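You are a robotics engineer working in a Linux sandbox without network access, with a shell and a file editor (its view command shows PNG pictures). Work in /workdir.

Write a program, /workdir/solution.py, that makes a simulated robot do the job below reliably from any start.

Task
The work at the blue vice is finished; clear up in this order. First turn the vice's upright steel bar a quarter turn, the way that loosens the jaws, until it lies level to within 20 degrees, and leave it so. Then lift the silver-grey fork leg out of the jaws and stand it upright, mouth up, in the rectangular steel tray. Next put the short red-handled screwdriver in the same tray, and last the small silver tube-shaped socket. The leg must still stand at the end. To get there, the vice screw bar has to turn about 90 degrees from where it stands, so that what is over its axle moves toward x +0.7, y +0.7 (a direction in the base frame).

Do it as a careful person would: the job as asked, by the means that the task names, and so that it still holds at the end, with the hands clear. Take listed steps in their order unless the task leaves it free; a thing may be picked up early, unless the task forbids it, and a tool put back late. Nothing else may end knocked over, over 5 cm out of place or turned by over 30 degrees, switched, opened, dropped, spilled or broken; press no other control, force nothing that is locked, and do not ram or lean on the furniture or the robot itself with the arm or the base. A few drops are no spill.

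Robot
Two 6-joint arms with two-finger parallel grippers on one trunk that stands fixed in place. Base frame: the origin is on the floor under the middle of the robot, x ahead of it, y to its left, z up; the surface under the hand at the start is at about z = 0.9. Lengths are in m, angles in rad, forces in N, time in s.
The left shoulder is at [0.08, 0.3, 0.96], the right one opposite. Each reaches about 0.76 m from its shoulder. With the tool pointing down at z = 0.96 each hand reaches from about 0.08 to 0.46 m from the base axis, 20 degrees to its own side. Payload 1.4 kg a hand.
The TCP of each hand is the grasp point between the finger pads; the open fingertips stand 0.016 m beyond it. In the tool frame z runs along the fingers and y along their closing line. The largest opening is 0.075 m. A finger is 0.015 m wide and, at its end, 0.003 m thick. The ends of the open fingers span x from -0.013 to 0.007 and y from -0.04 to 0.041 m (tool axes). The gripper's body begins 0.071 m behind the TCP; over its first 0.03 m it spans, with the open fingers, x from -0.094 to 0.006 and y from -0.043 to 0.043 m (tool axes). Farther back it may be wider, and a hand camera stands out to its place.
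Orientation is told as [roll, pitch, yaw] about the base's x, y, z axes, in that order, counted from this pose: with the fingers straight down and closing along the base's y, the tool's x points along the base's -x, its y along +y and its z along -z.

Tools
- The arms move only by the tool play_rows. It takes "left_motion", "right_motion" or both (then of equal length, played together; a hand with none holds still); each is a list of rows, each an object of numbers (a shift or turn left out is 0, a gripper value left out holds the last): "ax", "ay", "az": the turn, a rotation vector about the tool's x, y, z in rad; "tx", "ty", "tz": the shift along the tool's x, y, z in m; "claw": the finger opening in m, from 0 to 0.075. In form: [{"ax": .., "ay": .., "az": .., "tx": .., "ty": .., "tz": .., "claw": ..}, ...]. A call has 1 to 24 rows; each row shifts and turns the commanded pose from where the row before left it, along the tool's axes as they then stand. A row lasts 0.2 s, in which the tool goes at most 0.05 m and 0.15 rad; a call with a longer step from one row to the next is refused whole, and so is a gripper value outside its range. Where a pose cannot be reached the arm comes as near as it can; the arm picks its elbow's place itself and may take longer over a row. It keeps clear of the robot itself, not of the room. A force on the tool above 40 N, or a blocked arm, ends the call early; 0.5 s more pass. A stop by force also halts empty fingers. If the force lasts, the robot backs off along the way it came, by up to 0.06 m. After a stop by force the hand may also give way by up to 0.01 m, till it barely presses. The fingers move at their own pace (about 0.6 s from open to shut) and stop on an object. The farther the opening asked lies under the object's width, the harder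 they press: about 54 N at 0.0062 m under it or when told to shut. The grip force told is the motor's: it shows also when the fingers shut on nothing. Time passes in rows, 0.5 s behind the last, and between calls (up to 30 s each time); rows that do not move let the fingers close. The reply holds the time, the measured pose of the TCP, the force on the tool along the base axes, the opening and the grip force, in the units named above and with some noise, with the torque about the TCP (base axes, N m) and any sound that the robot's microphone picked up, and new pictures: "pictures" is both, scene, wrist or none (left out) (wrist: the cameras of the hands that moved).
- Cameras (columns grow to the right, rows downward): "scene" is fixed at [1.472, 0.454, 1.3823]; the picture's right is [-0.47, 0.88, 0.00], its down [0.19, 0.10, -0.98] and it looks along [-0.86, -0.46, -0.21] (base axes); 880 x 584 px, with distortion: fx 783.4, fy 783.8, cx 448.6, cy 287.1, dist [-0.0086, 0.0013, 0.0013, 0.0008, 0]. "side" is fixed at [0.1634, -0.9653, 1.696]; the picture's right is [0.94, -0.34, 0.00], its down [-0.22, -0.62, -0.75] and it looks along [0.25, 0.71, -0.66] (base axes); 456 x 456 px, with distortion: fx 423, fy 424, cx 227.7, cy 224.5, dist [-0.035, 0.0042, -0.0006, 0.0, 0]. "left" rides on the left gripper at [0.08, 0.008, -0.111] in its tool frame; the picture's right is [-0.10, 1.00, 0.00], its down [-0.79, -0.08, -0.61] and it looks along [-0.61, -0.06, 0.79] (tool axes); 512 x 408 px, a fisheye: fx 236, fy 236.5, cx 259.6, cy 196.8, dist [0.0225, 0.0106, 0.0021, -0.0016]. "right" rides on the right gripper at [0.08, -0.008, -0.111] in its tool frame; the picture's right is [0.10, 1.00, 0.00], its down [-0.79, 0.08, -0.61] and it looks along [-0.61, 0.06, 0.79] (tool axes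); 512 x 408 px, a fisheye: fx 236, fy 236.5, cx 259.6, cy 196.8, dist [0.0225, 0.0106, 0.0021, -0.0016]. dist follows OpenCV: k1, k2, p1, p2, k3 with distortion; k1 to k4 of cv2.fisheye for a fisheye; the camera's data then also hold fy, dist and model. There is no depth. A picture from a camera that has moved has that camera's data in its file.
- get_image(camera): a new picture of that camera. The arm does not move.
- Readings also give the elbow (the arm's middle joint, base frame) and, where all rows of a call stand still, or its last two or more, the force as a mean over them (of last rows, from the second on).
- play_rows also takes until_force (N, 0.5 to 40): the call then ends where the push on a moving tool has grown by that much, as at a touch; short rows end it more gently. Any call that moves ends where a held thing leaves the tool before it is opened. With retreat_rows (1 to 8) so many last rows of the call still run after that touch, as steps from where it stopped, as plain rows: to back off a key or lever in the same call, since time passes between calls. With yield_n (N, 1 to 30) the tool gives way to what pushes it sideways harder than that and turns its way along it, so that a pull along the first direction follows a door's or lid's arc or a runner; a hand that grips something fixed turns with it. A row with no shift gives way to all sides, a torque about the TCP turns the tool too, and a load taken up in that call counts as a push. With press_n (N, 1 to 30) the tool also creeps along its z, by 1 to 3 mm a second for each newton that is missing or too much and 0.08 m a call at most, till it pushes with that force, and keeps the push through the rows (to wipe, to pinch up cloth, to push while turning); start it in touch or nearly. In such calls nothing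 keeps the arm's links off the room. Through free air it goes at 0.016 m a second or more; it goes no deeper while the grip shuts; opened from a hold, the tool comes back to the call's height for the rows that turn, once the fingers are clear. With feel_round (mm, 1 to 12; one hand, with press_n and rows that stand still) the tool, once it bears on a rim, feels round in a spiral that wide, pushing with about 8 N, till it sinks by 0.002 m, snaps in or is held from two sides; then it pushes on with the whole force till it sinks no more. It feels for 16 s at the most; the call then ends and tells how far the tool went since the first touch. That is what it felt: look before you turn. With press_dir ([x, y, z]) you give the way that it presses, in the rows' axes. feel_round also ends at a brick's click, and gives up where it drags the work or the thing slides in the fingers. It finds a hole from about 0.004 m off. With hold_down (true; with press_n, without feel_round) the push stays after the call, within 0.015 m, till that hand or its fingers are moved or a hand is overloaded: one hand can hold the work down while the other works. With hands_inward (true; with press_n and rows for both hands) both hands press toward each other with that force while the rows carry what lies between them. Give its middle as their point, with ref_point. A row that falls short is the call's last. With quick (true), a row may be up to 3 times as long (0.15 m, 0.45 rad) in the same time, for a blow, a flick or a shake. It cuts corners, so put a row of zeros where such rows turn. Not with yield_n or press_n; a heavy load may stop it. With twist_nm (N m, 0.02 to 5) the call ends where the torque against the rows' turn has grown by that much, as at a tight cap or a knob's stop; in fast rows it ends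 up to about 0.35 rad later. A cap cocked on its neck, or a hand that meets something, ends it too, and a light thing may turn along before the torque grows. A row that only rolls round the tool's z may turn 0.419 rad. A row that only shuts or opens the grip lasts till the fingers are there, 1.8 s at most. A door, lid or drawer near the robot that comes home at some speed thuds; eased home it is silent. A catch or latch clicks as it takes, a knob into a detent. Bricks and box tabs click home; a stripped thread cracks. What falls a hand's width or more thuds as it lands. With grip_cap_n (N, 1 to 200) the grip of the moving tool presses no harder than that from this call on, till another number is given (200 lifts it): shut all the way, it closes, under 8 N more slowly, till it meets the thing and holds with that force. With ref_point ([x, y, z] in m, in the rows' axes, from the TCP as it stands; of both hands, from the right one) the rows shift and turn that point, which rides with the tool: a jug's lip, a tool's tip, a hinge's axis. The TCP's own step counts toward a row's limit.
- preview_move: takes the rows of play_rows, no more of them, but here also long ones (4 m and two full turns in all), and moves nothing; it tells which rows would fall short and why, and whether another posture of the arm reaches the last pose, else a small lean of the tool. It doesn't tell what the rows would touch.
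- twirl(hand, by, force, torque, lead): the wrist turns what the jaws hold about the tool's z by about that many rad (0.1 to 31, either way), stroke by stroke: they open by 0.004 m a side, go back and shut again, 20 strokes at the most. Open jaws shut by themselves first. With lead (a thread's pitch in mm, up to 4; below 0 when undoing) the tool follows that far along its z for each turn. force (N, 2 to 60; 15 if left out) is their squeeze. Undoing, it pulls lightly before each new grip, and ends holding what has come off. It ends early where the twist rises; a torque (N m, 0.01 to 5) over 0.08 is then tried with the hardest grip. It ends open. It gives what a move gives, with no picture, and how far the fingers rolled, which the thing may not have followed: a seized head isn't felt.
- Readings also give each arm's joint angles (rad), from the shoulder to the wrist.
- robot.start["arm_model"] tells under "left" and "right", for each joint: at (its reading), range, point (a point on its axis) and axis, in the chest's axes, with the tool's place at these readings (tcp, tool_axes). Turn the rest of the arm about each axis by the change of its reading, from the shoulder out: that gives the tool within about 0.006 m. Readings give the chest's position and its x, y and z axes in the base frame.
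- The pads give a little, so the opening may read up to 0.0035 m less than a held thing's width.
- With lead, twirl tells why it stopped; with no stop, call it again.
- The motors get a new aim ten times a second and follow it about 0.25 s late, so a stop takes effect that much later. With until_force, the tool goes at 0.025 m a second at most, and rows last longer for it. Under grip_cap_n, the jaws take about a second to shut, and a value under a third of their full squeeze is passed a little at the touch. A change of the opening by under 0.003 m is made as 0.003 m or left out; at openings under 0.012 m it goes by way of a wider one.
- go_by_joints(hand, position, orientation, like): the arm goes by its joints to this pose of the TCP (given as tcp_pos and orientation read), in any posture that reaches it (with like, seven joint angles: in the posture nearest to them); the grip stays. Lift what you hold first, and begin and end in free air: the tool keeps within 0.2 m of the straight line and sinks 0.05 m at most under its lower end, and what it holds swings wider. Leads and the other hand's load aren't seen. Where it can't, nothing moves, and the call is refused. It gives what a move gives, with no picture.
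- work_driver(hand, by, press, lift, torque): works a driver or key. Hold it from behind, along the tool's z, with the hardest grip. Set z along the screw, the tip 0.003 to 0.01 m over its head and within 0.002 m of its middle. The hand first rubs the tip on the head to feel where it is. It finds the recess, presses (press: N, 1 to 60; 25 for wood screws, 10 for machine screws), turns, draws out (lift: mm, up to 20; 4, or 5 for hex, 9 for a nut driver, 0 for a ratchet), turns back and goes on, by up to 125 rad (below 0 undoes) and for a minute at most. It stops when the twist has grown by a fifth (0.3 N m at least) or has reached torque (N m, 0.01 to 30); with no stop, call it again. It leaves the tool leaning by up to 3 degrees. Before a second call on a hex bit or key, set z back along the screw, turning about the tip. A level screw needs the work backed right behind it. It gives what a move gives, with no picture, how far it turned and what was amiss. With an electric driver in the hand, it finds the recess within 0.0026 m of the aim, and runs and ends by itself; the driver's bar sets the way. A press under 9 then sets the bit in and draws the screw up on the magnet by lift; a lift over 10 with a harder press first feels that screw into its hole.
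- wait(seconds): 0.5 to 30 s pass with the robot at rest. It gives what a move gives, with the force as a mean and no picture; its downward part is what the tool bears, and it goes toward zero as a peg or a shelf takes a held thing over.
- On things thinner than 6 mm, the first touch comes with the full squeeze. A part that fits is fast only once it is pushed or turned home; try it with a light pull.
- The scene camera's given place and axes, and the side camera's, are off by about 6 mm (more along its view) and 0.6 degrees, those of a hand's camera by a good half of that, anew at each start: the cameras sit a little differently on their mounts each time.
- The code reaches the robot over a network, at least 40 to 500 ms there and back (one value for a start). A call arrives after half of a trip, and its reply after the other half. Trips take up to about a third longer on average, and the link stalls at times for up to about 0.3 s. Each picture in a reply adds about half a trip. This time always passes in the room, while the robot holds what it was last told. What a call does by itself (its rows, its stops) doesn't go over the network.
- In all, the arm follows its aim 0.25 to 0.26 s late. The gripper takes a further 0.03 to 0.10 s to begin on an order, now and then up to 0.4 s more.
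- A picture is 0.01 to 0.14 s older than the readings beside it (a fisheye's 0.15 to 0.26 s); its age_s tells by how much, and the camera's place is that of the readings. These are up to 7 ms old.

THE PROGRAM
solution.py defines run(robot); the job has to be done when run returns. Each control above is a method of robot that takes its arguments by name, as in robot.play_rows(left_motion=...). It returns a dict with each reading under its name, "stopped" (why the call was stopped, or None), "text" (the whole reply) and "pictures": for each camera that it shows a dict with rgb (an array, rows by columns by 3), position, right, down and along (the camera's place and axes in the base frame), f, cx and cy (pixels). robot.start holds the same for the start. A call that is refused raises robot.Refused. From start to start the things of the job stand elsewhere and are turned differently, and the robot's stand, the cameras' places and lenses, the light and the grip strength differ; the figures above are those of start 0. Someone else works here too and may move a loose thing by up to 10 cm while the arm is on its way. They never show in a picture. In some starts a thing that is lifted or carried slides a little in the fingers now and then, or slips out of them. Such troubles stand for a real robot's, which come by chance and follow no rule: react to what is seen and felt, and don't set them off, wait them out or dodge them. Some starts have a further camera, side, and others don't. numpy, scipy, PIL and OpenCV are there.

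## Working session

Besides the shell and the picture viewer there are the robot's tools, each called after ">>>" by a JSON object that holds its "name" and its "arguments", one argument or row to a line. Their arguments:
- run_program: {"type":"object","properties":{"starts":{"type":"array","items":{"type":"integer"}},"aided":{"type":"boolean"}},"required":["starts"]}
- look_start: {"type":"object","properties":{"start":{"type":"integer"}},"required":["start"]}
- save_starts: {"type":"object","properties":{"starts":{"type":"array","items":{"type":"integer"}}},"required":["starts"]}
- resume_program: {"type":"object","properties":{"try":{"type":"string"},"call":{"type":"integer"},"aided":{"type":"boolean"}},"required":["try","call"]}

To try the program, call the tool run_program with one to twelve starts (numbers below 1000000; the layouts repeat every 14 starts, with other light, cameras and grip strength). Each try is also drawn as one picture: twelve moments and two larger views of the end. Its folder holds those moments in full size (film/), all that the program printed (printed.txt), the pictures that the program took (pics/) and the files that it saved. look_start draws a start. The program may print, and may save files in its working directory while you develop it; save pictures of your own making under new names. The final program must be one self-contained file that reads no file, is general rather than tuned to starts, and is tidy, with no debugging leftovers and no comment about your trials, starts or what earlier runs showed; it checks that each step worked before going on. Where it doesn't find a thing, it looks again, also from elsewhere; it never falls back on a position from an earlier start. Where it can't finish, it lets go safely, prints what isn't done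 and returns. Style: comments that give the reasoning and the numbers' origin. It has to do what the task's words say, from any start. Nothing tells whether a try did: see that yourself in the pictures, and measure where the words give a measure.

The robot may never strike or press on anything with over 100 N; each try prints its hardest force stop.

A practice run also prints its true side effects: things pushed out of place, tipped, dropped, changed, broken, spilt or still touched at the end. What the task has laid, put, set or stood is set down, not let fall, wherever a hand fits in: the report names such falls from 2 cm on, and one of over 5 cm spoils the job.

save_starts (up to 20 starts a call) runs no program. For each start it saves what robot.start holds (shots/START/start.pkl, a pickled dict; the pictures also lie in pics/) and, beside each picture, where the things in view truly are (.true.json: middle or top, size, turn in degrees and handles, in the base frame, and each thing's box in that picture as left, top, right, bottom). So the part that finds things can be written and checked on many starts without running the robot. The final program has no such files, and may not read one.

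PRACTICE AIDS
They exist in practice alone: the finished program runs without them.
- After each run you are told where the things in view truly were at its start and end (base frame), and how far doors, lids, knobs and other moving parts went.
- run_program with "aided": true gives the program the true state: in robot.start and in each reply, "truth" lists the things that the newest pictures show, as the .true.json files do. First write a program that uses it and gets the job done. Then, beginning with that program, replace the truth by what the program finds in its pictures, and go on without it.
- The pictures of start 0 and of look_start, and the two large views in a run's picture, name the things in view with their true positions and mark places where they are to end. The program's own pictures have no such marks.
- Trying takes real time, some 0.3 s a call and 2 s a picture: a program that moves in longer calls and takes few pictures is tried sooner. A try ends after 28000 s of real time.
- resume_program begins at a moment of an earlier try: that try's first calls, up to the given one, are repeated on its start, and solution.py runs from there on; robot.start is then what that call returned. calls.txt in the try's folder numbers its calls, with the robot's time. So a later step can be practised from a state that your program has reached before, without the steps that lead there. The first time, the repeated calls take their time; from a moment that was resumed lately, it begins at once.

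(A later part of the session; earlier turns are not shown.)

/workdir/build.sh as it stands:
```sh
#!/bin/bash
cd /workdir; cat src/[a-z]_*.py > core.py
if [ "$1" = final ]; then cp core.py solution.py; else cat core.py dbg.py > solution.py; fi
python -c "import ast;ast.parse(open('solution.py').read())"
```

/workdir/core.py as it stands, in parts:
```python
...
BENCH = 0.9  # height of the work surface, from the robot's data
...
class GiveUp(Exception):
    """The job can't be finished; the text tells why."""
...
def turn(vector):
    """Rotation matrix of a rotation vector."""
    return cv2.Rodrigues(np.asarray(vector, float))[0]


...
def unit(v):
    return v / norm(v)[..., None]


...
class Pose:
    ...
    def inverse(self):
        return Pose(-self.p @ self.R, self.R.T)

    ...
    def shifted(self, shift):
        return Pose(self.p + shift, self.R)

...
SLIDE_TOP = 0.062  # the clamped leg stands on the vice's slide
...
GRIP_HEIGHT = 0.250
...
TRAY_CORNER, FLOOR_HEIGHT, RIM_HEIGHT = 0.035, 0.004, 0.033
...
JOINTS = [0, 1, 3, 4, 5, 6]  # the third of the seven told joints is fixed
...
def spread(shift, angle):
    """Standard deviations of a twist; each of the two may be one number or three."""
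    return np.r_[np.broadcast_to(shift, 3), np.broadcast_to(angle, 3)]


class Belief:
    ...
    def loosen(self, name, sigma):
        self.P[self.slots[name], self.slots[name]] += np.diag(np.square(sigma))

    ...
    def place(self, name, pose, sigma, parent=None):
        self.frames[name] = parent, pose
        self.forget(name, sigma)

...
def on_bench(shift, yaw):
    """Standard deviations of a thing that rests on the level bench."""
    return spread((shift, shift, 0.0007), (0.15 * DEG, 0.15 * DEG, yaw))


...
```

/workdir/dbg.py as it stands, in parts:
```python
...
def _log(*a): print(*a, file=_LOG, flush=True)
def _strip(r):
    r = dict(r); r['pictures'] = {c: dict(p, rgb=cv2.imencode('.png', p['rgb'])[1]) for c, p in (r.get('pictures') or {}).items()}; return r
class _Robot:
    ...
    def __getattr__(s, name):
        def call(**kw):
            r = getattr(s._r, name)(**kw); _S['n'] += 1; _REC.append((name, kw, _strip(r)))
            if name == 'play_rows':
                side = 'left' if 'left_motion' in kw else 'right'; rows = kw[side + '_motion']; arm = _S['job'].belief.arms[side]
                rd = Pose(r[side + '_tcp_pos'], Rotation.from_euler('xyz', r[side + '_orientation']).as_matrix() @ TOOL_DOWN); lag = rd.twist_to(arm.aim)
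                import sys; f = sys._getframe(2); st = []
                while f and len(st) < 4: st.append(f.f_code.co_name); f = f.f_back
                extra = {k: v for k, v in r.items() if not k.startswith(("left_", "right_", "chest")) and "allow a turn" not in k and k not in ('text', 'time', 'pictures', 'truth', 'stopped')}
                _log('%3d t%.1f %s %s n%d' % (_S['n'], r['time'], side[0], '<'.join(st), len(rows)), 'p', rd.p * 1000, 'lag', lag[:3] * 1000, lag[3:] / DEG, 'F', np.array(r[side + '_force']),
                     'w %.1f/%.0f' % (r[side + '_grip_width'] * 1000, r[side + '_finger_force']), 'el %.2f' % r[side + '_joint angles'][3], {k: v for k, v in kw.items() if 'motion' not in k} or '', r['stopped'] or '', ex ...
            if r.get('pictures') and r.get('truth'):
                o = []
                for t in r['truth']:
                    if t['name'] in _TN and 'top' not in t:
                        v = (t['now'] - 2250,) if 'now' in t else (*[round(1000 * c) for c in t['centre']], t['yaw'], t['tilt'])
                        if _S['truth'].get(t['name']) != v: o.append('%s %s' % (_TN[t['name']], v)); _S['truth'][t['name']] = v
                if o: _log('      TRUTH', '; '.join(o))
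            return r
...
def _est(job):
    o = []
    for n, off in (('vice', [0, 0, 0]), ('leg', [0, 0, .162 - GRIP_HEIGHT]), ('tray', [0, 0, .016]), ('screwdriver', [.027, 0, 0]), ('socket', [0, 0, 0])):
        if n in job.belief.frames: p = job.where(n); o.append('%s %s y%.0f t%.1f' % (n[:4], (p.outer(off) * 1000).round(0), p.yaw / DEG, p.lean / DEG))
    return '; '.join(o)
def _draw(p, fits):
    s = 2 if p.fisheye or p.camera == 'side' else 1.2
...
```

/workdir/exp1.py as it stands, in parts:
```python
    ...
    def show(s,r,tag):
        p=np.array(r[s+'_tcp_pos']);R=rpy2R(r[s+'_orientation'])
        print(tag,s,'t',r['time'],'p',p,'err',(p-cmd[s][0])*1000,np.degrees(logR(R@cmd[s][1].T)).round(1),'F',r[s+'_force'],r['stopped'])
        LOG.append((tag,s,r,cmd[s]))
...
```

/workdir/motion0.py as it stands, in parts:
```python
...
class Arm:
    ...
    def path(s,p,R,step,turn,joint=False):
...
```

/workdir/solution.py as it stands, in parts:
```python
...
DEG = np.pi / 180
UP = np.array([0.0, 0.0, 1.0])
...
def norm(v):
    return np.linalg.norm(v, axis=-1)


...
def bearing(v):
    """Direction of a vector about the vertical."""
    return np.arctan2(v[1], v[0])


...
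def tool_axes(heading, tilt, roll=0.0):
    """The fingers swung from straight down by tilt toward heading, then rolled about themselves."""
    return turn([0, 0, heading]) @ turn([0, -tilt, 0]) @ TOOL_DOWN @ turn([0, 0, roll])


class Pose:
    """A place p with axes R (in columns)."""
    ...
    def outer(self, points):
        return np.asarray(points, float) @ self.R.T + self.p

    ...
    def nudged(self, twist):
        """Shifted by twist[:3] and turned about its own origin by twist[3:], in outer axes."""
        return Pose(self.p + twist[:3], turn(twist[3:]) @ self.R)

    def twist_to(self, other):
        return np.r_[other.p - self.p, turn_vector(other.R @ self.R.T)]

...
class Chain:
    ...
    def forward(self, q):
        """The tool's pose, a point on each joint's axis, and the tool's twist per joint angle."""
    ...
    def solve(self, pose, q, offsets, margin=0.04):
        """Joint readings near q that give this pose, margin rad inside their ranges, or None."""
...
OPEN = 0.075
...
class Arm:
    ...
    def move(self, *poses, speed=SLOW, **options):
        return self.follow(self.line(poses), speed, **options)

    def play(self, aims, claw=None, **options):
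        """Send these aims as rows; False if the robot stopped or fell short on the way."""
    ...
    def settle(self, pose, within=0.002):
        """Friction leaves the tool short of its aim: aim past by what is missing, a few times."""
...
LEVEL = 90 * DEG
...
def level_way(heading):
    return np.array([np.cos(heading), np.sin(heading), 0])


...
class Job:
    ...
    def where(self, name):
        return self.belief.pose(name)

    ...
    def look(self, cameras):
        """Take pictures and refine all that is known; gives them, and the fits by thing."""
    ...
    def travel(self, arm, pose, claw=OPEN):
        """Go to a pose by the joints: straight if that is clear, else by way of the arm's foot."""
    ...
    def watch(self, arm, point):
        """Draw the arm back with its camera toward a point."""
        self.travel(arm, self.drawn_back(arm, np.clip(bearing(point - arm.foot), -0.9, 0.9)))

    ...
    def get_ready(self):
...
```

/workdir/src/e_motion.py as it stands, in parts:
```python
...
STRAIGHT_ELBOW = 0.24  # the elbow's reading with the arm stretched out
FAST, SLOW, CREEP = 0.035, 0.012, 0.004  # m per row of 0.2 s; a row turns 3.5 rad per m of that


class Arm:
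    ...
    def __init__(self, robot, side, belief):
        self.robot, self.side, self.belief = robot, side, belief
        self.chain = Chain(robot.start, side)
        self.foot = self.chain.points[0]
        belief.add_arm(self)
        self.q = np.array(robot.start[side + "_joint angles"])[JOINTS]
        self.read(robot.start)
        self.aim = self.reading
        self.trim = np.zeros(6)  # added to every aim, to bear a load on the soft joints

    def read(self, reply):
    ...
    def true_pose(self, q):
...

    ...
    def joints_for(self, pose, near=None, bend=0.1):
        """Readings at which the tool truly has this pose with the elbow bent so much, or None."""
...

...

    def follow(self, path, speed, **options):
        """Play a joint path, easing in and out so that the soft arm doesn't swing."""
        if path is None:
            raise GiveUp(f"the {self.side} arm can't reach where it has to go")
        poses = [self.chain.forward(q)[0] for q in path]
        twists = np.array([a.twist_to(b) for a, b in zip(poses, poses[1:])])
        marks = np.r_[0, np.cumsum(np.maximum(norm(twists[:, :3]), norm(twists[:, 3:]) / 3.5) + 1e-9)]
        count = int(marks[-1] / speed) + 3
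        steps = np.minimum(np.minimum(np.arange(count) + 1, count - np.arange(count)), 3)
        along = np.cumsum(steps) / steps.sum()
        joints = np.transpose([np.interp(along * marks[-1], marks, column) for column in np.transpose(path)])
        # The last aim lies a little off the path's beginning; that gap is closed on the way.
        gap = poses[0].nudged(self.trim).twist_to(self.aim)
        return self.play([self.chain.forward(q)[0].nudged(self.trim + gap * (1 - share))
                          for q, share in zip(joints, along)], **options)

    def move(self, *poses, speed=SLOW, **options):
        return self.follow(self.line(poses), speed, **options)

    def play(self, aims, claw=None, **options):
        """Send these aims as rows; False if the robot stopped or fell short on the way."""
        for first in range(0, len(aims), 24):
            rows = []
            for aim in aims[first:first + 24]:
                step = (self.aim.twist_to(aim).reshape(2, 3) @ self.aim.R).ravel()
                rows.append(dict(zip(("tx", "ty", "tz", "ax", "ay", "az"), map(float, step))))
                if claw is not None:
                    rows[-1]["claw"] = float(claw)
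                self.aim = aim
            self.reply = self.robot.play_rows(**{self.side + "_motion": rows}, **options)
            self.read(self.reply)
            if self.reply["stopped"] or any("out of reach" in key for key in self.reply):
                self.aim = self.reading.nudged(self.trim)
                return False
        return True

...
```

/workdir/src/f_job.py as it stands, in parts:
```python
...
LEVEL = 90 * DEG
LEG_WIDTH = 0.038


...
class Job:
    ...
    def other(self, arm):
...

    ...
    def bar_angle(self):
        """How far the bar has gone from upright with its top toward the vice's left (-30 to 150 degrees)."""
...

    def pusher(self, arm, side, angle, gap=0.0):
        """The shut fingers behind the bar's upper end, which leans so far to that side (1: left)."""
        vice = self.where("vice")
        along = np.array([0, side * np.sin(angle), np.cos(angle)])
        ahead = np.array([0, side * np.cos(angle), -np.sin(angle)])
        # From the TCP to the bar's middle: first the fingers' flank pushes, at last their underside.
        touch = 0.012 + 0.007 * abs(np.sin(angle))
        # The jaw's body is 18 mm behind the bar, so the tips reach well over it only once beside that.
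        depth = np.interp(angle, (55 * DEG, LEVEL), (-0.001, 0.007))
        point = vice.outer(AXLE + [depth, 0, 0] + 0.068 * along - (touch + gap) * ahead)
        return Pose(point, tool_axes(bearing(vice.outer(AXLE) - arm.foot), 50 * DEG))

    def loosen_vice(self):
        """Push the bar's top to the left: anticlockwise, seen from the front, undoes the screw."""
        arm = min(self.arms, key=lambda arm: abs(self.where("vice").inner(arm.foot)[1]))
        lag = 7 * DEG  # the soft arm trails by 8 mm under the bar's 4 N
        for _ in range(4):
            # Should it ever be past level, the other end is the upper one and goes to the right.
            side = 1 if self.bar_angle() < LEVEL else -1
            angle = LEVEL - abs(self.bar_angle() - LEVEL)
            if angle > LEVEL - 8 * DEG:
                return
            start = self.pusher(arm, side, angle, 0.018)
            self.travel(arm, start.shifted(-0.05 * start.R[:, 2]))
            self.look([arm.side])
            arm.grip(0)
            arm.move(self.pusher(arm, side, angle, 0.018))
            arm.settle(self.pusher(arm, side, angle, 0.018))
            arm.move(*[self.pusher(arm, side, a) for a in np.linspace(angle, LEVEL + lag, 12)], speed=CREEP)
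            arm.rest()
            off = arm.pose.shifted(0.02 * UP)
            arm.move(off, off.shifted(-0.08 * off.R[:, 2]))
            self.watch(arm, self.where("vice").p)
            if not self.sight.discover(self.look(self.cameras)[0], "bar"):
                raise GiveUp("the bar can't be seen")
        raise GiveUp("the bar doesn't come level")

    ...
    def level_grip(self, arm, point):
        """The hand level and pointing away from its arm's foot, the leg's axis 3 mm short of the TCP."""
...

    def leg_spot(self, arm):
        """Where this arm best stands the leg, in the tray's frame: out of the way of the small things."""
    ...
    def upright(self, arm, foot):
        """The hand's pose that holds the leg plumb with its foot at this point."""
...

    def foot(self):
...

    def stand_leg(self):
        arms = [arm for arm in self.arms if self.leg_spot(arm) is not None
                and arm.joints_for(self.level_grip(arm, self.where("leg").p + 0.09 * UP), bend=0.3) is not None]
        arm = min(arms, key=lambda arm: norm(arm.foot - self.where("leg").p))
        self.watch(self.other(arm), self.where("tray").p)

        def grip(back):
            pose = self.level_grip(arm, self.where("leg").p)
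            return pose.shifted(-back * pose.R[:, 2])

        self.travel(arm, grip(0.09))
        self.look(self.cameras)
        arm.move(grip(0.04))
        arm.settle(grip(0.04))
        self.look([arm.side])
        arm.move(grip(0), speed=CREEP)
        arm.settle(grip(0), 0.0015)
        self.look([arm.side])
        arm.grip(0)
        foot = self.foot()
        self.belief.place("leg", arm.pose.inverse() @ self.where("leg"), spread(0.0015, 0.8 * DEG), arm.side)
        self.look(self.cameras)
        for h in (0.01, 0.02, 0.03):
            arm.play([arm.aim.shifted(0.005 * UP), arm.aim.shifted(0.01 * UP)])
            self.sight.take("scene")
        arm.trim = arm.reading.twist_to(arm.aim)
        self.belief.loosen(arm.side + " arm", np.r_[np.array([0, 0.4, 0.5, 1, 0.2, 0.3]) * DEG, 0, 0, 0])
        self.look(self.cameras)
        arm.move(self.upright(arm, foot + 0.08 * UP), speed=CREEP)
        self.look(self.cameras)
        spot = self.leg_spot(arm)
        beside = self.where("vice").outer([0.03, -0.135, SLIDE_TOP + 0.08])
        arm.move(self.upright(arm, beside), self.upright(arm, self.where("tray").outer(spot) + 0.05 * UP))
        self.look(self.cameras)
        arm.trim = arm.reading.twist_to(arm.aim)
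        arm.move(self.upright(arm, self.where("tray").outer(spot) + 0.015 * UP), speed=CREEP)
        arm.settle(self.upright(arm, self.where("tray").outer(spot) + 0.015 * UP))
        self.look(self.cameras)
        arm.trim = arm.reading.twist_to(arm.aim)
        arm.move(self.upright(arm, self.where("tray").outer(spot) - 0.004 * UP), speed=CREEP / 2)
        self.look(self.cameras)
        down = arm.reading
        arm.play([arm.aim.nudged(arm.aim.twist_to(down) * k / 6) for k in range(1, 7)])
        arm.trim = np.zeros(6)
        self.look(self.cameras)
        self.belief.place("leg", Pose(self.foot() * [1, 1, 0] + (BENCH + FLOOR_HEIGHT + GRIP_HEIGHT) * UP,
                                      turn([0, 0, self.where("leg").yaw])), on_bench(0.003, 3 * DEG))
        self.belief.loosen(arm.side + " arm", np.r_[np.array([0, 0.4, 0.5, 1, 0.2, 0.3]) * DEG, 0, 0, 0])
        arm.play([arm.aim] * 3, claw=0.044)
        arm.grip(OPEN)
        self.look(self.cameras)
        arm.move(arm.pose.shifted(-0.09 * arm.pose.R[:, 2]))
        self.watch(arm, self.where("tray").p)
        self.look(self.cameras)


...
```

```bash
cd /workdir && cat > exp4.py <<'EOF'

def _exp(robot):
    job=Job(robot);job.get_ready();log=open('exp.txt','w')
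    kp=np.array([80,80,80,10,10,10.])
    def series(arm,way,tag,Ws,per,single=False):
        ch=arm.chain;q0=arm.q.copy();J=ch.forward(q0)[2]
        loaded=lambda W: ch.forward(q0+W*(np.array(way)@J[:3])/kp)[0]
        for w in np.arange(1,Ws[0],1): arm.play([loaded(w)])
        ok=True
        for i in range(0,len(Ws),per):
            qb=arm.q.copy();rb=arm.reading;aims=[loaded(w) for w in Ws[i:i+per]];ok=arm.play(aims)
            if not ok: break
        k=int(arm.reply['stopped'].split('row ')[1].split()[0])-1 if not ok else len(aims)-1
        qa=ch.solve(aims[k],qb,np.zeros(6),0);lag=rb.twist_to(aims[k])
        print(tag,'W %.1f jl %s lag %.0f mm %.1f deg moved %.1f'%(Ws[i+k],None if qa is None else (qa-qb)/DEG,norm(lag[:3])*1000,norm(lag[3:])/DEG,1000*norm(rb.p-ch.forward(q0)[0].p)),(arm.reply['stopped'] or 'NO STOP')[:60],file=log,flush=True)
        arm.play([arm.aim.nudged(arm.aim.twist_to(loaded(0))*k/10) for k in range(1,11)])
    arm=job.arms[0]
    def grip(back):
        p=job.where('leg').p;h=bearing(p-arm.foot)
        return Pose(p+(0.003-back)*level_way(h),tool_axes(h,LEVEL))
    job.travel(arm,grip(.09));job.look([arm.side]);arm.move(grip(0));arm.settle(grip(0));arm.grip(0)
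    series(arm,UP,'up single rows',np.arange(4,12,.25),1)
    series(arm,UP,'up long .1',np.arange(3,12,.1),24)
    series(arm,UP,'up long .1',np.arange(3,12,.1),24)
    series(arm,UP,'up long .25',np.arange(3,12,.25),24)
    series(arm,UP,'up long .03',np.arange(4,12,.03),24)
    series(arm,UP,'up hold 9',np.r_[9,9.01,np.full(46,9.02)],24)
    series(arm,[1,0,0],'forward',np.arange(3,20,.25),24)
    series(arm,[0,1,0],'side',np.arange(3,14,.15),24)
    arm.grip(OPEN);arm.move(grip(.09));job.watch(arm,job.where('leg').p)
    arm=job.arms[1];p=job.where('vice').outer([.035,-.58,.016])
    job.travel(arm,Pose(p+.06*UP,tool_axes(0,12*DEG)));arm.grip(0);arm.move(Pose(p-.004*UP,tool_axes(0,12*DEG)))
    series(arm,-UP,'bench',np.arange(4,26,.25),24)
    arm.move(Pose(p+.06*UP,tool_axes(0,12*DEG)))
_run=_exp
EOF
./build.sh; cat exp4.py >> solution.py
```

```text
(no output)
```

>>> {"name": "run_program", "arguments": {
  "starts": [9,11],
  "aided": true
}}

```text
start 9: the program ran to its end; ended at 151 s after 72 calls; force stops 1, the hardest at 40 N; side effects: fork leg is still touched; picture: runs/009_start9/film.png
truly, at the start (base frame, m): vice screw bar middle [0.339, 0.27, 0.946], turned to 2250.0 degrees (shut 0.0, open 200.0); fork leg middle [0.431, 0.27, 1.124], turned 0.0 degrees; small steel tray top [0.55, 0.001, 0.904], turned 93.0 degrees; red screwdriver middle [0.629, -0.224, 0.912], turned 33.0 degrees; small steel tray middle [0.55, 0.001, 0.916], turned 93.0 degrees; 16 mm socket middle [0.479, -0.231, 0.916], turned -51.0 degrees; vice jaw middle [0.414, 0.27, 0.97], slid to 0.0375 (shut 0.0, open 0.08); oil bottle cap middle [0.41, 0.68, 0.935], turned -20.0 degrees; fork oil bottle middle [0.41, 0.68, 0.845], turned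 -20.0 degrees; open grease tub middle [0.53, 0.68, 0.768], turned 0.0 degrees; new oil seal middle [0.12, 0.63, 0.755], turned 0.0 degrees; degreaser bottle trigger middle [0.643, 0.68, 0.975], turned to -0.0 degrees (shut 0.0, open 20.0); dust seal middle [0.125, 0.69, 0.756], turned 0.0 degrees; new oil seal middle [0.07, 0.63, 0.755], turned 0.0 degrees; degreaser bottle middle [0.68, 0.68, 0.885], turned 0.0 degrees; dust seal middle [0.07, 0.69, 0.756], turned 0.0 degrees
truly, at the end (base frame, m): vice screw bar middle [0.339, 0.27, 0.946], turned to 2250.0 degrees (shut 0.0, open 200.0); fork leg middle [0.433, 0.272, 1.125], turned 0.0 degrees; small steel tray top [0.55, 0.001, 0.904], turned 93.0 degrees; red screwdriver middle [0.629, -0.224, 0.912], turned 33.0 degrees; small steel tray middle [0.55, 0.001, 0.916], turned 93.0 degrees; 16 mm socket middle [0.479, -0.231, 0.916], turned -51.0 degrees; vice jaw middle [0.414, 0.27, 0.97], slid to 0.0375 (shut 0.0, open 0.08)
truly, parts that move: vice screw bar turns from 0 (shut) to 200 (open) degrees: 2250 at the start, 2250 to 2250 on the way, 2250 at the end; vice jaw slides from 0 (shut) to 80 (open) mm: 37.5 at the start, 37.5 to 37.5 on the way, 37.5 at the end; degreaser bottle trigger turns from 0 (shut) to 20 (open) degrees: -0 at the start, -0 to -0 on the way, -0 at the end
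    ~~~~~~~~^^^^^^
  File "solution.py", line 894, in play
    self.reply = self.robot.play_rows(**{self.side + "_motion": rows}, **options)
                 ~~~~~~~~~~~~~~~~~~~~^^^^^^^^^^^^^^^^^^^^^^^^^^^^^^^^^^^^^^^^^^^^
  File "solution.py", line 1179, in call
    r = getattr(s._r, name)(**kw); _S['n'] += 1; _REC.append((name, kw, _strip(r)))
           ~~~~~~~~~~~~^^
Refused: row 1 steps farther than a row can; nothing moved

start 11: the program ran to its end; ended at 328 s after 121 calls; force stops 1, the hardest at 40 N; side effects: fork leg tipped; fork leg on the floor; fork leg was dropped, not set down; picture: runs/009_start11/film.png
truly, at the start (base frame, m): vice screw bar middle [0.339, 0.27, 0.946], turned to 2250.0 degrees (shut 0.0, open 200.0); fork leg middle [0.431, 0.27, 1.124], turned 0.0 degrees; small steel tray top [0.61, 0.065, 0.904], turned 18.0 degrees; red screwdriver middle [0.581, -0.223, 0.912], turned -46.0 degrees; small steel tray middle [0.61, 0.065, 0.916], turned 18.0 degrees; 16 mm socket middle [0.574, -0.413, 0.916], turned 169.0 degrees; vice jaw middle [0.414, 0.27, 0.97], slid to 0.0375 (shut 0.0, open 0.08); oil bottle cap middle [0.41, 0.68, 0.935], turned -20.0 degrees; fork oil bottle middle [0.41, 0.68, 0.845], turned -20.0 degrees; open grease tub middle [0.53, 0.68, 0.768], turned 0.0 degrees; new oil seal middle [0.12, 0.63, 0.755], turned 0.0 degrees; degreaser bottle trigger middle [0.643, 0.68, 0.975], turned to -0.0 degrees (shut 0.0, open 20.0); left workbench drawer middle [0.645, -0.021, 0.778], slid to 0.0 (shut 0.0, open 0.415); degreaser bottle middle [0.68, 0.68, 0.885], turned 0.0 degrees; dust seal middle [0.125, 0.69, 0.756], turned 0.0 degrees; wire brush middle [0.645, -0.591, 0.92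], turned 0.0 degrees
truly, at the end (base frame, m): vice screw bar middle [0.339, 0.27, 0.946], turned to 2250.0 degrees (shut 0.0, open 200.0); fork leg middle [0.268, -0.21, 0.022], turned -107.0 degrees; small steel tray top [0.61, 0.065, 0.904], turned 18.0 degrees; red screwdriver middle [0.581, -0.223, 0.912], turned -46.0 degrees; small steel tray middle [0.61, 0.065, 0.916], turned 18.0 degrees; 16 mm socket middle [0.574, -0.413, 0.916], turned 169.0 degrees; vice jaw middle [0.414, 0.27, 0.97], slid to 0.0375 (shut 0.0, open 0.08); spare battery middle [0.8, -0.2, 0.97], turned -90.0 degrees; wire brush middle [0.645, -0.591, 0.92], turned 0.0 degrees; battery charger middle [0.8, -0.2, 0.926], turned -90.0 degrees; left workbench drawer middle [0.645, -0.021, 0.778], slid to 0.0 (shut 0.0, open 0.415)
truly, parts that move: vice screw bar turns from 0 (shut) to 200 (open) degrees: 2250 at the start, 2250 to 2250 on the way, 2250 at the end; vice jaw slides from 0 (shut) to 80 (open) mm: 37.5 at the start, 37.5 to 37.5 on the way, 37.5 at the end; degreaser bottle trigger turns from 0 (shut) to 20 (open) degrees: -0 at the start, -0 to -0 on the way, -0 at the end; left workbench drawer slides from 0 (shut) to 415 (open) mm: 0 at the start, 0 to 0 on the way, 0 at the end; right workbench drawer slides from 0 (shut) to 415 (open) mm: 0 at the start, 0 to 0 on the way, 0 at the end
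```

```bash
cd /workdir && tail -n 30 runs/009*/exp.txt
```

```text
==> runs/009_start11/exp.txt <==
up single rows W 10.8 jl [ -0.3  -2.6  -3.5 -14.   -0.2   0. ] lag 105 mm 20.2 deg moved 3.5 stopped in row 1 (left hand): the arm was blocked; the comma
up long .1 W 11.9 jl [  0.1  -2.7  -4.1 -15.2  -0.   -0.4] lag 117 mm 22.3 deg moved 3.1 stopped in row 18 (left hand): the arm was blocked; the comm
up long .1 W 11.9 jl [  0.1  -2.8  -4.1 -15.1   0.1  -0.4] lag 115 mm 21.9 deg moved 4.4 NO STOP
up long .25 W 11.8 jl [ -0.3  -2.7  -4.1 -15.1  -0.5   0.1] lag 115 mm 22.0 deg moved 2.6 NO STOP
up long .03 W 12.0 jl [-0.8 -1.7 -4.2 -7.  -0.1  0.5] lag 78 mm 13.0 deg moved 46.7 NO STOP
up hold 9 W 9.0 jl [-0.8 -2.1 -4.3 -7.4 -0.2  0.5] lag 82 mm 13.8 deg moved 13.4 NO STOP
forward W 19.8 jl [-0.6  1.1 -1.   1.1  0.5 -0.2] lag 8 mm 1.8 deg moved 14.0 NO STOP
side W 13.9 jl [-2.1 -0.1 -1.9  1.   9.8 -6.1] lag 49 mm 13.5 deg moved 21.8 NO STOP
bench W 25.8 jl [-0.1  7.   3.8  3.2 -0.2 -0. ] lag 73 mm 14.1 deg moved 6.2 NO STOP

==> runs/009_start9/exp.txt <==
up single rows W 9.5 jl [  0.1  -1.7  -3.  -12.6   0.1  -0. ] lag 90 mm 17.4 deg moved 7.0 stopped in row 1 (left hand): the arm was blocked; the comma
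up long .1 W 10.1 jl [  0.2  -2.4  -3.3 -13.4   0.    0.1] lag 99 mm 19.1 deg moved 3.6 stopped in row 24 (left hand): the arm was blocked; the comm
up long .1 W 7.7 jl [  0.   -1.9  -2.4 -10.3   0.    0. ] lag 75 mm 14.6 deg moved 2.3 stopped in row 24 (left hand): the arm was blocked; the comm
up long .25 W 8.8 jl [ -0.1  -2.1  -3.  -11.8   0.    0.1] lag 88 mm 16.9 deg moved 1.1 stopped in row 24 (left hand): the arm was blocked; the comm
up long .03 W 5.4 jl [ 0.2 -1.2 -1.7 -7.   0.3  0. ] lag 51 mm 10.0 deg moved 2.9 stopped in row 24 (left hand): the arm was blocked; the comm
```

```bash
cd /workdir
python - <<'EOF'
s=open('src/e_motion.py').read()
s=s.replace('''FAST, SLOW, CREEP = 0.035, 0.012, 0.004  # m per row of 0.2 s; a row turns 3.5 rad per m of that
''','''FAST, SLOW, CREEP = 0.035, 0.012, 0.004  # m per row of 0.2 s; a row turns 3.5 rad per m of that
STIFFNESS = np.array([80, 80, 80, 10, 10, 10])  # N m per rad, from the joints' sag under a weight
''')
s=s.replace('''        self.trim = np.zeros(6)  # added to every aim, to bear a load on the soft joints
''','''        self.load = 0.0  # the weight that the aims allow for
''')
a=s.index('    def follow('); b=s.index('    def move(')
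s=s[:a]+'''    def spare_reach(self, points, axes):
        """How much longer the arm is than it has to be for the tool to have these poses.

        By the arm's model the last two axes cross at (-44, 0, -166) mm in the tool's frame, 75 mm
        from the forearm's end, and the two long links span 512 mm with the elbow just bent.
        """
        wrist = points + axes @ [-0.044, 0, -0.166] - self.foot - self.belief[self.side + " arm"][6:]
        out = unit(wrist * [1, 1, 0])
        link = unit(out * (out @ axes[:, 2])[..., None] + axes[2, 2] * UP)
        return 0.512 - norm(wrist - 0.075 * link - 0.02 * out - 0.041 * UP)

    def aim_for(self, q, load):
        """The aim at which the soft joints stand at q while the hand bears this weight."""
        return self.chain.forward(q + load * self.chain.forward(q)[2][2] / STIFFNESS)[0]

    def follow(self, path, speed, load=None, **options):
        """Take up a new load, if one is given, and play a joint path; eased, so that nothing swings."""
        if path is None:
            raise GiveUp(f"the {self.side} arm can't reach where it has to go")
        first = np.r_[path[0], self.load]
        self.load = self.load if load is None else load
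        states = np.array([first] + [np.r_[q, self.load] for q in path])
        aims = [self.aim_for(state[:6], state[6]) for state in states]
        twists = np.array([a.twist_to(b) for a, b in zip(aims, aims[1:])])
        marks = np.r_[0, np.cumsum(np.maximum(norm(twists[:, :3]), norm(twists[:, 3:]) / 3.5) + 1e-9)]
        count = int(marks[-1] / speed) + 3
        steps = np.minimum(np.minimum(np.arange(count) + 1, count - np.arange(count)), 3)
        along = np.cumsum(steps) / steps.sum()
        states = np.transpose([np.interp(along * marks[-1], marks, column) for column in states.T])
        # The last aim lies a little off the path's beginning; that gap is closed on the way.
        gap = aims[0].twist_to(self.aim)
        return self.play([self.aim_for(state[:6], state[6]).nudged(gap * (1 - share))
                          for state, share in zip(states, along)], **options)

'''+s[b:]
s=s.replace('''                self.aim = self.reading.nudged(self.trim)
''','''                self.aim, self.load = self.reading, 0.0  # the robot now aims at where it is
''')
open('src/e_motion.py','w').write(s)

s=open('src/f_job.py').read()
s=s.replace('''        touch = 0.012 + 0.007 * abs(np.sin(angle))
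''','''        touch = 0.012 - 0.005 * np.sin(angle) ** 2
''')
s=s.replace('''        lag = 7 * DEG  # the soft arm trails by 8 mm under the bar's 4 N
''','''        lag = 9 * DEG  # the soft arm trails by 11 mm under the bar's 4 N
''')
a=s.index('    def stand_leg(')
s=s[:a]+'''    def stand_leg(self):
        arms = [arm for arm in self.arms if self.leg_spot(arm) is not None
                and arm.joints_for(self.level_grip(arm, self.where("leg").p + 0.09 * UP), bend=0.3) is not None]
        arm = min(arms, key=lambda arm: norm(arm.foot - self.where("leg").p))
        self.watch(self.other(arm), self.where("tray").p)

        def grip(back):
            pose = self.level_grip(arm, self.where("leg").p)
            return pose.shifted(-back * pose.R[:, 2])

        self.travel(arm, grip(0.09))
        self.look([arm.side])
        arm.move(grip(0.04))
        self.look([arm.side])
        arm.move(grip(0), speed=CREEP)
        arm.settle(grip(0))
        arm.grip(0)
        lifted = arm.pose.shifted(0.085 * UP)
        self.belief.place("leg", arm.pose.inverse() @ self.where("leg"), spread(0.002, 1.5 * DEG), arm.side)
        self.belief.loosen(arm.side + " arm", FLEX)
        arm.move(lifted, speed=0.0072, load=LEG_WEIGHT)
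        self.look(self.cameras)
        spot = self.leg_spot(arm)
        beside = self.where("vice").outer([0.03, -0.135, SLIDE_TOP + 0.085])
        arm.move(self.upright(arm, beside), self.upright(arm, self.where("tray").outer(spot) + 0.06 * UP))
        self.belief.loosen("leg", spread(0.001, 1 * DEG))
        self.look(self.cameras)
        for k in range(30):
            arm.move(self.upright(arm, self.where("tray").outer(spot) + (0.06 + [0.003, -0.003, 0.01, 0.0, -0.01][k % 5]) * UP), speed=CREEP)
        arm.move(self.upright(arm, self.where("tray").outer(spot) + 0.02 * UP), speed=CREEP)
        self.look(self.cameras)
        arm.move(self.upright(arm, self.where("tray").outer(spot) - 0.01 * UP), speed=CREEP / 2)
        self.look(self.cameras)
        arm.move(load=0)
        self.belief.loosen(arm.side + " arm", FLEX)
        self.belief.loosen("leg", spread(0.001, 1 * DEG))
        self.look(self.cameras)
        self.belief.place("leg", Pose(self.foot() * [1, 1, 0] + (BENCH + FLOOR_HEIGHT + GRIP_HEIGHT) * UP,
                                      turn([0, 0, self.where("leg").yaw])), on_bench(0.003, 3 * DEG))
        arm.play([arm.aim] * 3, claw=0.044)
        arm.grip(OPEN)
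        self.look(self.cameras)
        off = arm.pose.shifted(0.008 * UP)
        arm.move(off, off.shifted(-0.09 * off.R[:, 2]))
        self.watch(arm, self.where("tray").p)
        self.look(self.cameras)


def run(robot):
    job = Job(robot)
    try:
        job.get_ready()
        job.loosen_vice()
        job.stand_leg()
    except (GiveUp, robot.Refused) as why:
        print("Not done:", why)
'''
s=s.replace('''LEG_WIDTH = 0.038
''','''LEG_WIDTH, LEG_WEIGHT = 0.038, 6.0
FLEX = np.r_[np.array([0, 0.3, 0.4, 0.7, 0.2, 0.2]) * DEG, 0, 0, 0]  # unread bending under that weight
''')
open('src/f_job.py','w').write(s)

# terser log
s=open('dbg.py').read()
a=s.index("                _log('%3d t%.1f"); b=s.index("            if r.get('pictures') and r.get('truth')")
s=s[:a]+'''                st = [x for x in st if x not in ('follow', 'g', 'run', 'move', '<module>')][:2]
                _log('%3d %s %s n%d' % (_S['n'], side[0], '<'.join(st), len(rows)), 'true', _i(arm.true_pose(np.array(r[side + '_joint angles'])[JOINTS]).p * 1000), 'lag', _i(lag[:3] * 1000), (lag[3:] / DEG).round(1),
                     'w%.1f' % (r[side + '_grip_width'] * 1000), 'el%.2f' % r[side + '_joint angles'][3], 'STOP ' + r['stopped'] if r['stopped'] else '', extra or '')
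'''+s[b:]
s=s.replace("def _strip(r):","def _i(v): return '(%s)' % ','.join('%.0f' % x for x in v)\ndef _strip(r):")
s=s.replace("while f and len(st) < 4","while f and len(st) < 7")
s=s.replace('''                rd = Pose(r[side''','''                rd = Pose(r[side''').replace("lag = rd.twist_to(arm.aim)","lag = rd.twist_to(arm.aim) - rd.twist_to(rd @ (arm.chain.forward(_q(r, side))[0].inverse() @ arm.aim_for(_q(r, side), arm.load)))")
s=s.replace("def _strip(r):","def _q(r, side): return np.array(r[side + '_joint angles'])[JOINTS]\ndef _strip(r):")
s=s.replace("(p.outer(off) * 1000).round(0)","_i(p.outer(off) * 1000)")
s=s.replace("    return '; '.join(o)\ndef _draw","    if 'bar' in job.belief.frames: o.append('bar %.0f' % (job.bar_angle() / DEG))\n    return '; '.join(o)\ndef _draw")
open('dbg.py','w').write(s)
EOF
cat > show.sh <<'EOF'
#!/bin/bash
# show.sh RUN_GLOB FROM TO [l] : condensed log
for d in /workdir/runs/$1*; do echo "== $d"; awk -v a=${2:-0} -v b=${3:-9999} -v l=${4:-n} '{ if ($1 ~ /^[0-9]+$/) n=$1; if (n>=a && n<=b) { if ($1=="look" && l=="n") next; if ($3 ~ /^rest<take/) next; print } }' $d/dbg.txt | cut -c1-210; done
EOF
chmod +x show.sh; ./build.sh
```

```text
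(no output)
```

>>> {"name": "run_program", "arguments": {
  "starts": [12],
  "aided": true
}}

```text
start 12: the program ran to its end; ended at 217 s after 102 calls; force stops 0; side effects: none; picture: runs/010_start12/film.png
truly, at the start (base frame, m): vice screw bar middle [0.439, 0.27, 0.946], turned to 2250.0 degrees (shut 0.0, open 200.0); fork leg middle [0.531, 0.27, 1.124], turned 0.0 degrees; small steel tray top [0.701, -0.038, 0.904], turned 6.0 degrees; red screwdriver middle [0.667, -0.275, 0.912], turned 107.0 degrees; small steel tray middle [0.701, -0.038, 0.916], turned 6.0 degrees; 16 mm socket middle [0.649, -0.403, 0.916], turned 110.0 degrees; vice jaw middle [0.514, 0.27, 0.97], slid to 0.0375 (shut 0.0, open 0.08); new oil seal middle [0.22, 0.63, 0.755], turned 0.0 degrees; oil bottle cap middle [0.51, 0.68, 0.935], turned -20.0 degrees; fork oil bottle middle [0.51, 0.68, 0.845], turned -20.0 degrees
truly, at the end (base frame, m): vice screw bar middle [0.438, 0.27, 0.946], turned to 2337.1 degrees (shut 0.0, open 200.0); fork leg middle [0.662, 0.031, 1.066], turned -27.0 degrees; small steel tray top [0.696, -0.037, 0.904], turned 7.0 degrees; red screwdriver middle [0.667, -0.275, 0.912], turned 107.0 degrees; small steel tray middle [0.696, -0.037, 0.916], turned 7.0 degrees; 16 mm socket middle [0.649, -0.403, 0.916], turned 110.0 degrees; vice jaw middle [0.513, 0.27, 0.97], slid to 0.039 (shut 0.0, open 0.08)
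truly, parts that move: vice screw bar turns from 0 (shut) to 200 (open) degrees: 2250 at the start, 2250 to 2337.1 on the way, 2337.1 at the end; vice jaw slides from 0 (shut) to 80 (open) mm: 37.5 at the start, 37.5 to 39 on the way, 39 at the end; left workbench drawer slides from 0 (shut) to 415 (open) mm: 0 at the start, 0 to 0 on the way, 0 at the end; spare battery release key turns from 0 (shut) to 12 (open) degrees: -0 at the start, -0 to -0 on the way, -0 at the end
```

```bash
cd /workdir && ./show.sh 010 9
```

```text
== /workdir/runs/010_start12
  9 l travel<loosen_vice n8 true (404,246,1049) lag (1,-2,-2) [0.1 0.2 0.4] w74.9 el2.03  
      EST vice (537,271,900) y-0 t0.1; leg (537,272,1124) y-0 t0.0; tray (707,-39,916) y-174 t0.1; scre (672,-274,912) y107 t0.0; sock (654,-402,916) y0 t0.0; bar 0
 11 l grip<loosen_vice n1 true (405,248,1046) lag (-0,-2,-0) [ 0.  -0.   0.1] w0.0 el2.03  
 12 l loosen_vice<_run_code n7 true (442,241,1018) lag (1,0,-4) [-0.1  0.2  0.1] w0.0 el2.03  
 13 l settle<loosen_vice n3 true (444,242,1015) lag (1,-0,-4) [-0.   0.2 -0.1] w0.0 el2.04  
 14 l loosen_vice<_run_code n24 true (447,315,994) lag (-2,11,-8) [2.  1.  1.5] w0.0 el2.13  
 15 l loosen_vice<_run_code n13 true (458,337,956) lag (-7,2,-13) [0.2 2.5 0.3] w0.0 el2.24  
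 16 l rest<loosen_vice n1 true (459,337,956) lag (-7,2,-13) [0.2 2.5 0.3] w0.0 el2.24  
 17 l loosen_vice<_run_code n11 true (396,341,1021) lag (-1,1,4) [-0.1 -0.3 -0.3] w0.0 el2.20  
 18 l travel<watch n8 true (252,290,1095) lag (-2,-2,5) [ 0.1 -0.4  0.2] w74.9 el1.83  
      TRUTH bar (87.09999999999991,); leg (529, 270, 1124, 0.0, 0)
      EST vice (537,271,900) y-0 t0.1; leg (537,272,1123) y-0 t0.1; tray (707,-39,916) y-174 t0.1; scre (672,-274,912) y107 t0.0; sock (654,-402,916) y0 t0.0; bar 0
      discover bar ['scene', 'side', 'left', 'right'] True vice (537,271,900) y-0 t0.1; leg (536,272,1123) y-0 t0.1; tray (707,-39,916) y-174 t0.1; scre (672,-274,912) y107 t0.0; sock (654,-402,916) y0 t0.0; ba
 24 r travel<watch n6 true (238,-229,1098) lag (-1,0,2) [0.1 0.1 0.2] w74.9 el1.79  
 25 l travel<stand_leg n10 true (449,277,1214) lag (1,0,-2) [0.1 0.  0. ] w74.9 el2.04  
      EST vice (537,271,900) y-0 t0.1; leg (537,272,1123) y-0 t0.1; tray (707,-39,916) y-174 t0.1; scre (672,-274,912) y107 t0.0; sock (654,-402,916) y0 t0.0; bar 87
 27 l stand_leg<_run_code n7 true (497,275,1206) lag (3,-1,6) [-0.2 -1.  -0.2] w74.9 el1.93  
      EST vice (537,271,900) y-0 t0.1; leg (537,272,1123) y-0 t0.1; tray (707,-39,916) y-174 t0.1; scre (672,-274,912) y107 t0.0; sock (654,-402,916) y0 t0.0; bar 87
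 29 l stand_leg<_run_code n13 true (534,273,1207) lag (6,-1,5) [-0.3 -1.1 -0.3] w74.9 el1.81  
 30 l settle<stand_leg n3 true (535,272,1207) lag (12,-2,9) [-0.2 -3.  -0.6] w74.5 el1.79  
 31 l settle<stand_leg n3 true (536,273,1208) lag (16,-3,13) [-0.  -4.6 -1.1] w74.5 el1.79  
 32 l settle<stand_leg n3 true (536,273,1209) lag (20,-4,16) [ 0.1 -6.3 -1.7] w74.5 el1.78  
 33 l grip<stand_leg n1 true (539,273,1209) lag (17,-4,15) [ 0.3 -5.7 -1.7] w36.3 el1.78  
 34 l stand_leg<_run_code n24 true (536,274,1218) lag (-7,0,81) [ -0.5 -14.8  -0.4] w36.3 el1.40  
      TRUTH leg (540, 271, 1126, 0.0, 5)
      TRUTH leg (544, 270, 1155, -1.0, 6)
      TRUTH leg (548, 270, 1166, -1.0, 5)
      TRUTH leg (548, 270, 1167, -1.0, 5)
      TRUTH leg (547, 270, 1167, -1.0, 5)
      EST vice (537,271,900) y-0 t0.1; leg (532,271,1172) y0 t6.6; tray (707,-39,916) y-174 t0.1; scre (672,-274,912) y107 t0.0; sock (654,-402,916) y-0 t0.0; bar 87
 40 l stand_leg<_run_code n24 true (642,59,1230) lag (1,-3,5) [-0.8 -1.2 -0.2] w36.3 el0.86  
 41 l stand_leg<_run_code n4 true (662,37,1208) lag (2,-4,5) [-0.6 -0.9 -0.2] w36.3 el0.74  
      TRUTH leg (670, 30, 1115, -23.0, 2)
      TRUTH leg (670, 30, 1116, -23.0, 2)
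      EST vice (537,271,900) y-0 t0.1; leg (675,32,1116) y-20 t1.4; tray (707,-39,916) y-174 t0.1; scre (672,-274,912) y107 t0.0; sock (654,-402,916) y-0 t0.0; bar 87
 46 l stand_leg<_run_code n7 true (663,33,1201) lag (-5,2,14) [-0.5 -1.8 -0.1] w36.3 el0.84  
 47 l stand_leg<_run_code n5 true (663,33,1194) lag (-5,2,15) [-0.6 -2.  -0.2] w36.3 el0.88  
 48 l stand_leg<_run_code n10 true (660,35,1215) lag (-1,-0,7) [-0.1 -0.9 -0.1] w36.3 el0.79  
 49 l stand_leg<_run_code n4 true (661,34,1199) lag (-3,1,13) [-0.6 -2.  -0.1] w36.3 el0.85  
 50 l stand_leg<_run_code n5 true (663,33,1187) lag (-5,2,15) [-0.6 -2.  -0.1] w36.3 el0.91  
 51 l stand_leg<_run_code n9 true (660,34,1206) lag (-2,1,9) [-0.2 -1.1 -0.1] w36.3 el0.84  
 52 l stand_leg<_run_code n4 true (659,34,1206) lag (0,1,3) [-0.2 -1.  -0.1] w36.3 el0.85  
 53 l stand_leg<_run_code n6 true (658,36,1222) lag (2,-2,-0) [ 0.1 -0.4 -0.1] w36.3 el0.77  
 54 l stand_leg<_run_code n5 true (659,35,1209) lag (-0,-1,3) [-0.2 -1.  -0.1] w36.3 el0.82  
 55 l stand_leg<_run_code n4 true (662,34,1190) lag (-4,1,12) [-0.6 -2.  -0.1] w36.3 el0.90  
 56 l stand_leg<_run_code n9 true (660,35,1210) lag (-0,-1,5) [-0.1 -0.8 -0.1] w36.3 el0.82  
 57 l stand_leg<_run_code n4 true (659,34,1204) lag (-0,1,5) [-0.2 -1.1 -0.1] w36.3 el0.84  
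 58 l stand_leg<_run_code n7 true (658,35,1223) lag (1,-1,-0) [ 0.1 -0.5 -0.1] w36.3 el0.74  
 59 l stand_leg<_run_code n5 true (660,34,1204) lag (-2,1,8) [-0.4 -1.5 -0.1] w36.3 el0.82  
 60 l stand_leg<_run_code n5 true (659,35,1153) lag (-7,3,53) [-3.8 -8.5 -0.2] w36.3 el0.89 STOP stopped in row 5 (left hand): the arm was blocked; the commanded pose is now the measured one {'stops so far': 1,
 61 l stand_leg<_run_code n18 true (661,34,1170) lag (-1,0,45) [-2.5 -6.  -0.1] w36.3 el0.85  {'stops so far': 1}
 62 l stand_leg<_run_code n12 true (663,34,1164) lag (-2,0,44) [-2.4 -6.  -0.1] w36.3 el0.87  {'stops so far': 1}
 63 l stand_leg<_run_code n17 true (661,33,1182) lag (-1,0,40) [-2.1 -5.1  0. ] w36.3 el0.80  {'stops so far': 1}
 64 l stand_leg<_run_code n10 true (662,33,1171) lag (-1,1,41) [-2.3 -5.7 -0. ] w36.3 el0.85  {'stops so far': 1}
 65 l stand_leg<_run_code n10 true (664,32,1155) lag (-3,2,47) [-2.5 -6.2 -0. ] w36.3 el0.91  {'stops so far': 1}
 66 l stand_leg<_run_code n17 true (662,33,1171) lag (-2,1,44) [-2.3 -5.7 -0. ] w36.3 el0.84  {'stops so far': 1}
 67 l stand_leg<_run_code n12 true (662,33,1169) lag (-1,1,40) [-2.3 -5.8 -0.1] w36.3 el0.85  {'stops so far': 1}
 68 l stand_leg<_run_code n16 true (661,35,1181) lag (-1,-1,40) [-2.1 -5.3 -0.1] w36.3 el0.80  {'stops so far': 1}
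 69 l stand_leg<_run_code n10 true (662,33,1171) lag (-1,1,41) [-2.3 -5.8 -0.1] w36.3 el0.84  {'stops so far': 1}
 70 l stand_leg<_run_code n10 true (664,32,1156) lag (-3,2,46) [-2.5 -6.2 -0. ] w36.3 el0.90  {'stops so far': 1}
 71 l stand_leg<_run_code n17 true (662,33,1175) lag (-2,1,39) [-2.2 -5.4 -0. ] w36.3 el0.81  {'stops so far': 1}
 72 l stand_leg<_run_code n11 true (662,33,1166) lag (-2,1,43) [-2.4 -5.9 -0. ] w36.3 el0.85  {'stops so far': 1}
 73 l stand_leg<_run_code n16 true (661,34,1184) lag (-1,0,38) [-2.  -5.1 -0. ] w36.3 el0.77  {'stops so far': 1}
 74 l stand_leg<_run_code n9 true (662,33,1170) lag (-2,1,41) [-2.4 -5.9 -0.1] w36.3 el0.82  {'stops so far': 1}
 75 l stand_leg<_run_code n11 true (664,31,1155) lag (-4,3,47) [-2.6 -6.3 -0. ] w36.3 el0.89  {'stops so far': 1}
 76 l stand_leg<_run_code n11 true (667,31,1153) lag (-6,3,19) [-0.8 -2.2 -0.1] w36.3 el1.03  {'stops so far': 1}
      TRUTH leg (667, 25, 1067, -23.0, 3); tray (696, -37, 916, 7.0, 0)
      EST vice (537,271,900) y-0 t0.1; leg (671,31,1066) y-20 t2.3; tray (706,-38,915) y-174 t0.1; scre (672,-274,912) y107 t0.1; sock (654,-402,916) y-0 t0.0; bar 87
 81 l stand_leg<_run_code n10 true (667,33,1149) lag (-8,2,-8) [ 1.2  1.6 -0.3] w36.3 el1.19  {'stops so far': 1}
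      TRUTH leg (664, 26, 1067, -23.0, 3)
      EST vice (537,271,900) y-0 t0.1; leg (673,29,1063) y-20 t1.9; tray (706,-38,915) y-174 t0.1; scre (672,-274,912) y107 t0.1; sock (654,-402,916) y-0 t0.0; bar 87
 86 l stand_leg<_run_code n3 true (670,33,1150) lag (-4,1,-1) [ 0.   0.1 -0.1] w36.3 el1.16  {'stops so far': 1}
      TRUTH leg (667, 24, 1067, -23.0, 3)
      EST vice (537,272,901) y-0 t0.1; leg (672,29,1064) y-20 t1.7; tray (706,-38,915) y-174 t0.1; scre (672,-274,912) y107 t0.1; sock (654,-402,916) y-0 t0.0; bar 87
 91 l stand_leg<_run_code n3 true (672,32,1170) lag (-6,2,-20) [ 1.7  3.4 -0.3] w44.5 el1.14  {'stops so far': 1}
 92 l grip<stand_leg n1 true (673,32,1177) lag (-7,2,-27) [ 2.3  4.8 -0.1] w74.9 el1.14  {'stops so far': 1}
      TRUTH leg (662, 31, 1066, -27.0, 0)
      EST vice (537,270,901) y-0 t0.1; leg (668,29,1066) y-22 t0.0; tray (706,-40,915) y-174 t0.1; scre (672,-275,912) y107 t0.1; sock (654,-404,916) y-0 t0.0; bar 87
 97 l stand_leg<_run_code n11 true (588,61,1204) lag (-6,2,-25) [ 2.5  5.6 -0. ] w74.9 el1.66  {'stops so far': 1}
 98 l travel<watch n15 true (243,205,1085) lag (-15,7,16) [2.9 6.5 0.1] w74.9 el1.98  {'stops so far': 1}
      EST vice (537,270,901) y-0 t0.1; leg (668,29,1066) y-22 t0.0; tray (706,-40,915) y-174 t0.1; scre (672,-275,912) y107 t0.1; sock (654,-404,916) y-0 t0.0; bar 87
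END cpu 37 vice (537,270,901) y-0 t0.1; leg (668,29,1066) y-22 t0.0; tray (706,-40,915) y-174 t0.1; scre (672,-275,912) y107 t0.1; sock (654,-404,916) y-0 t0.0; bar 87
```

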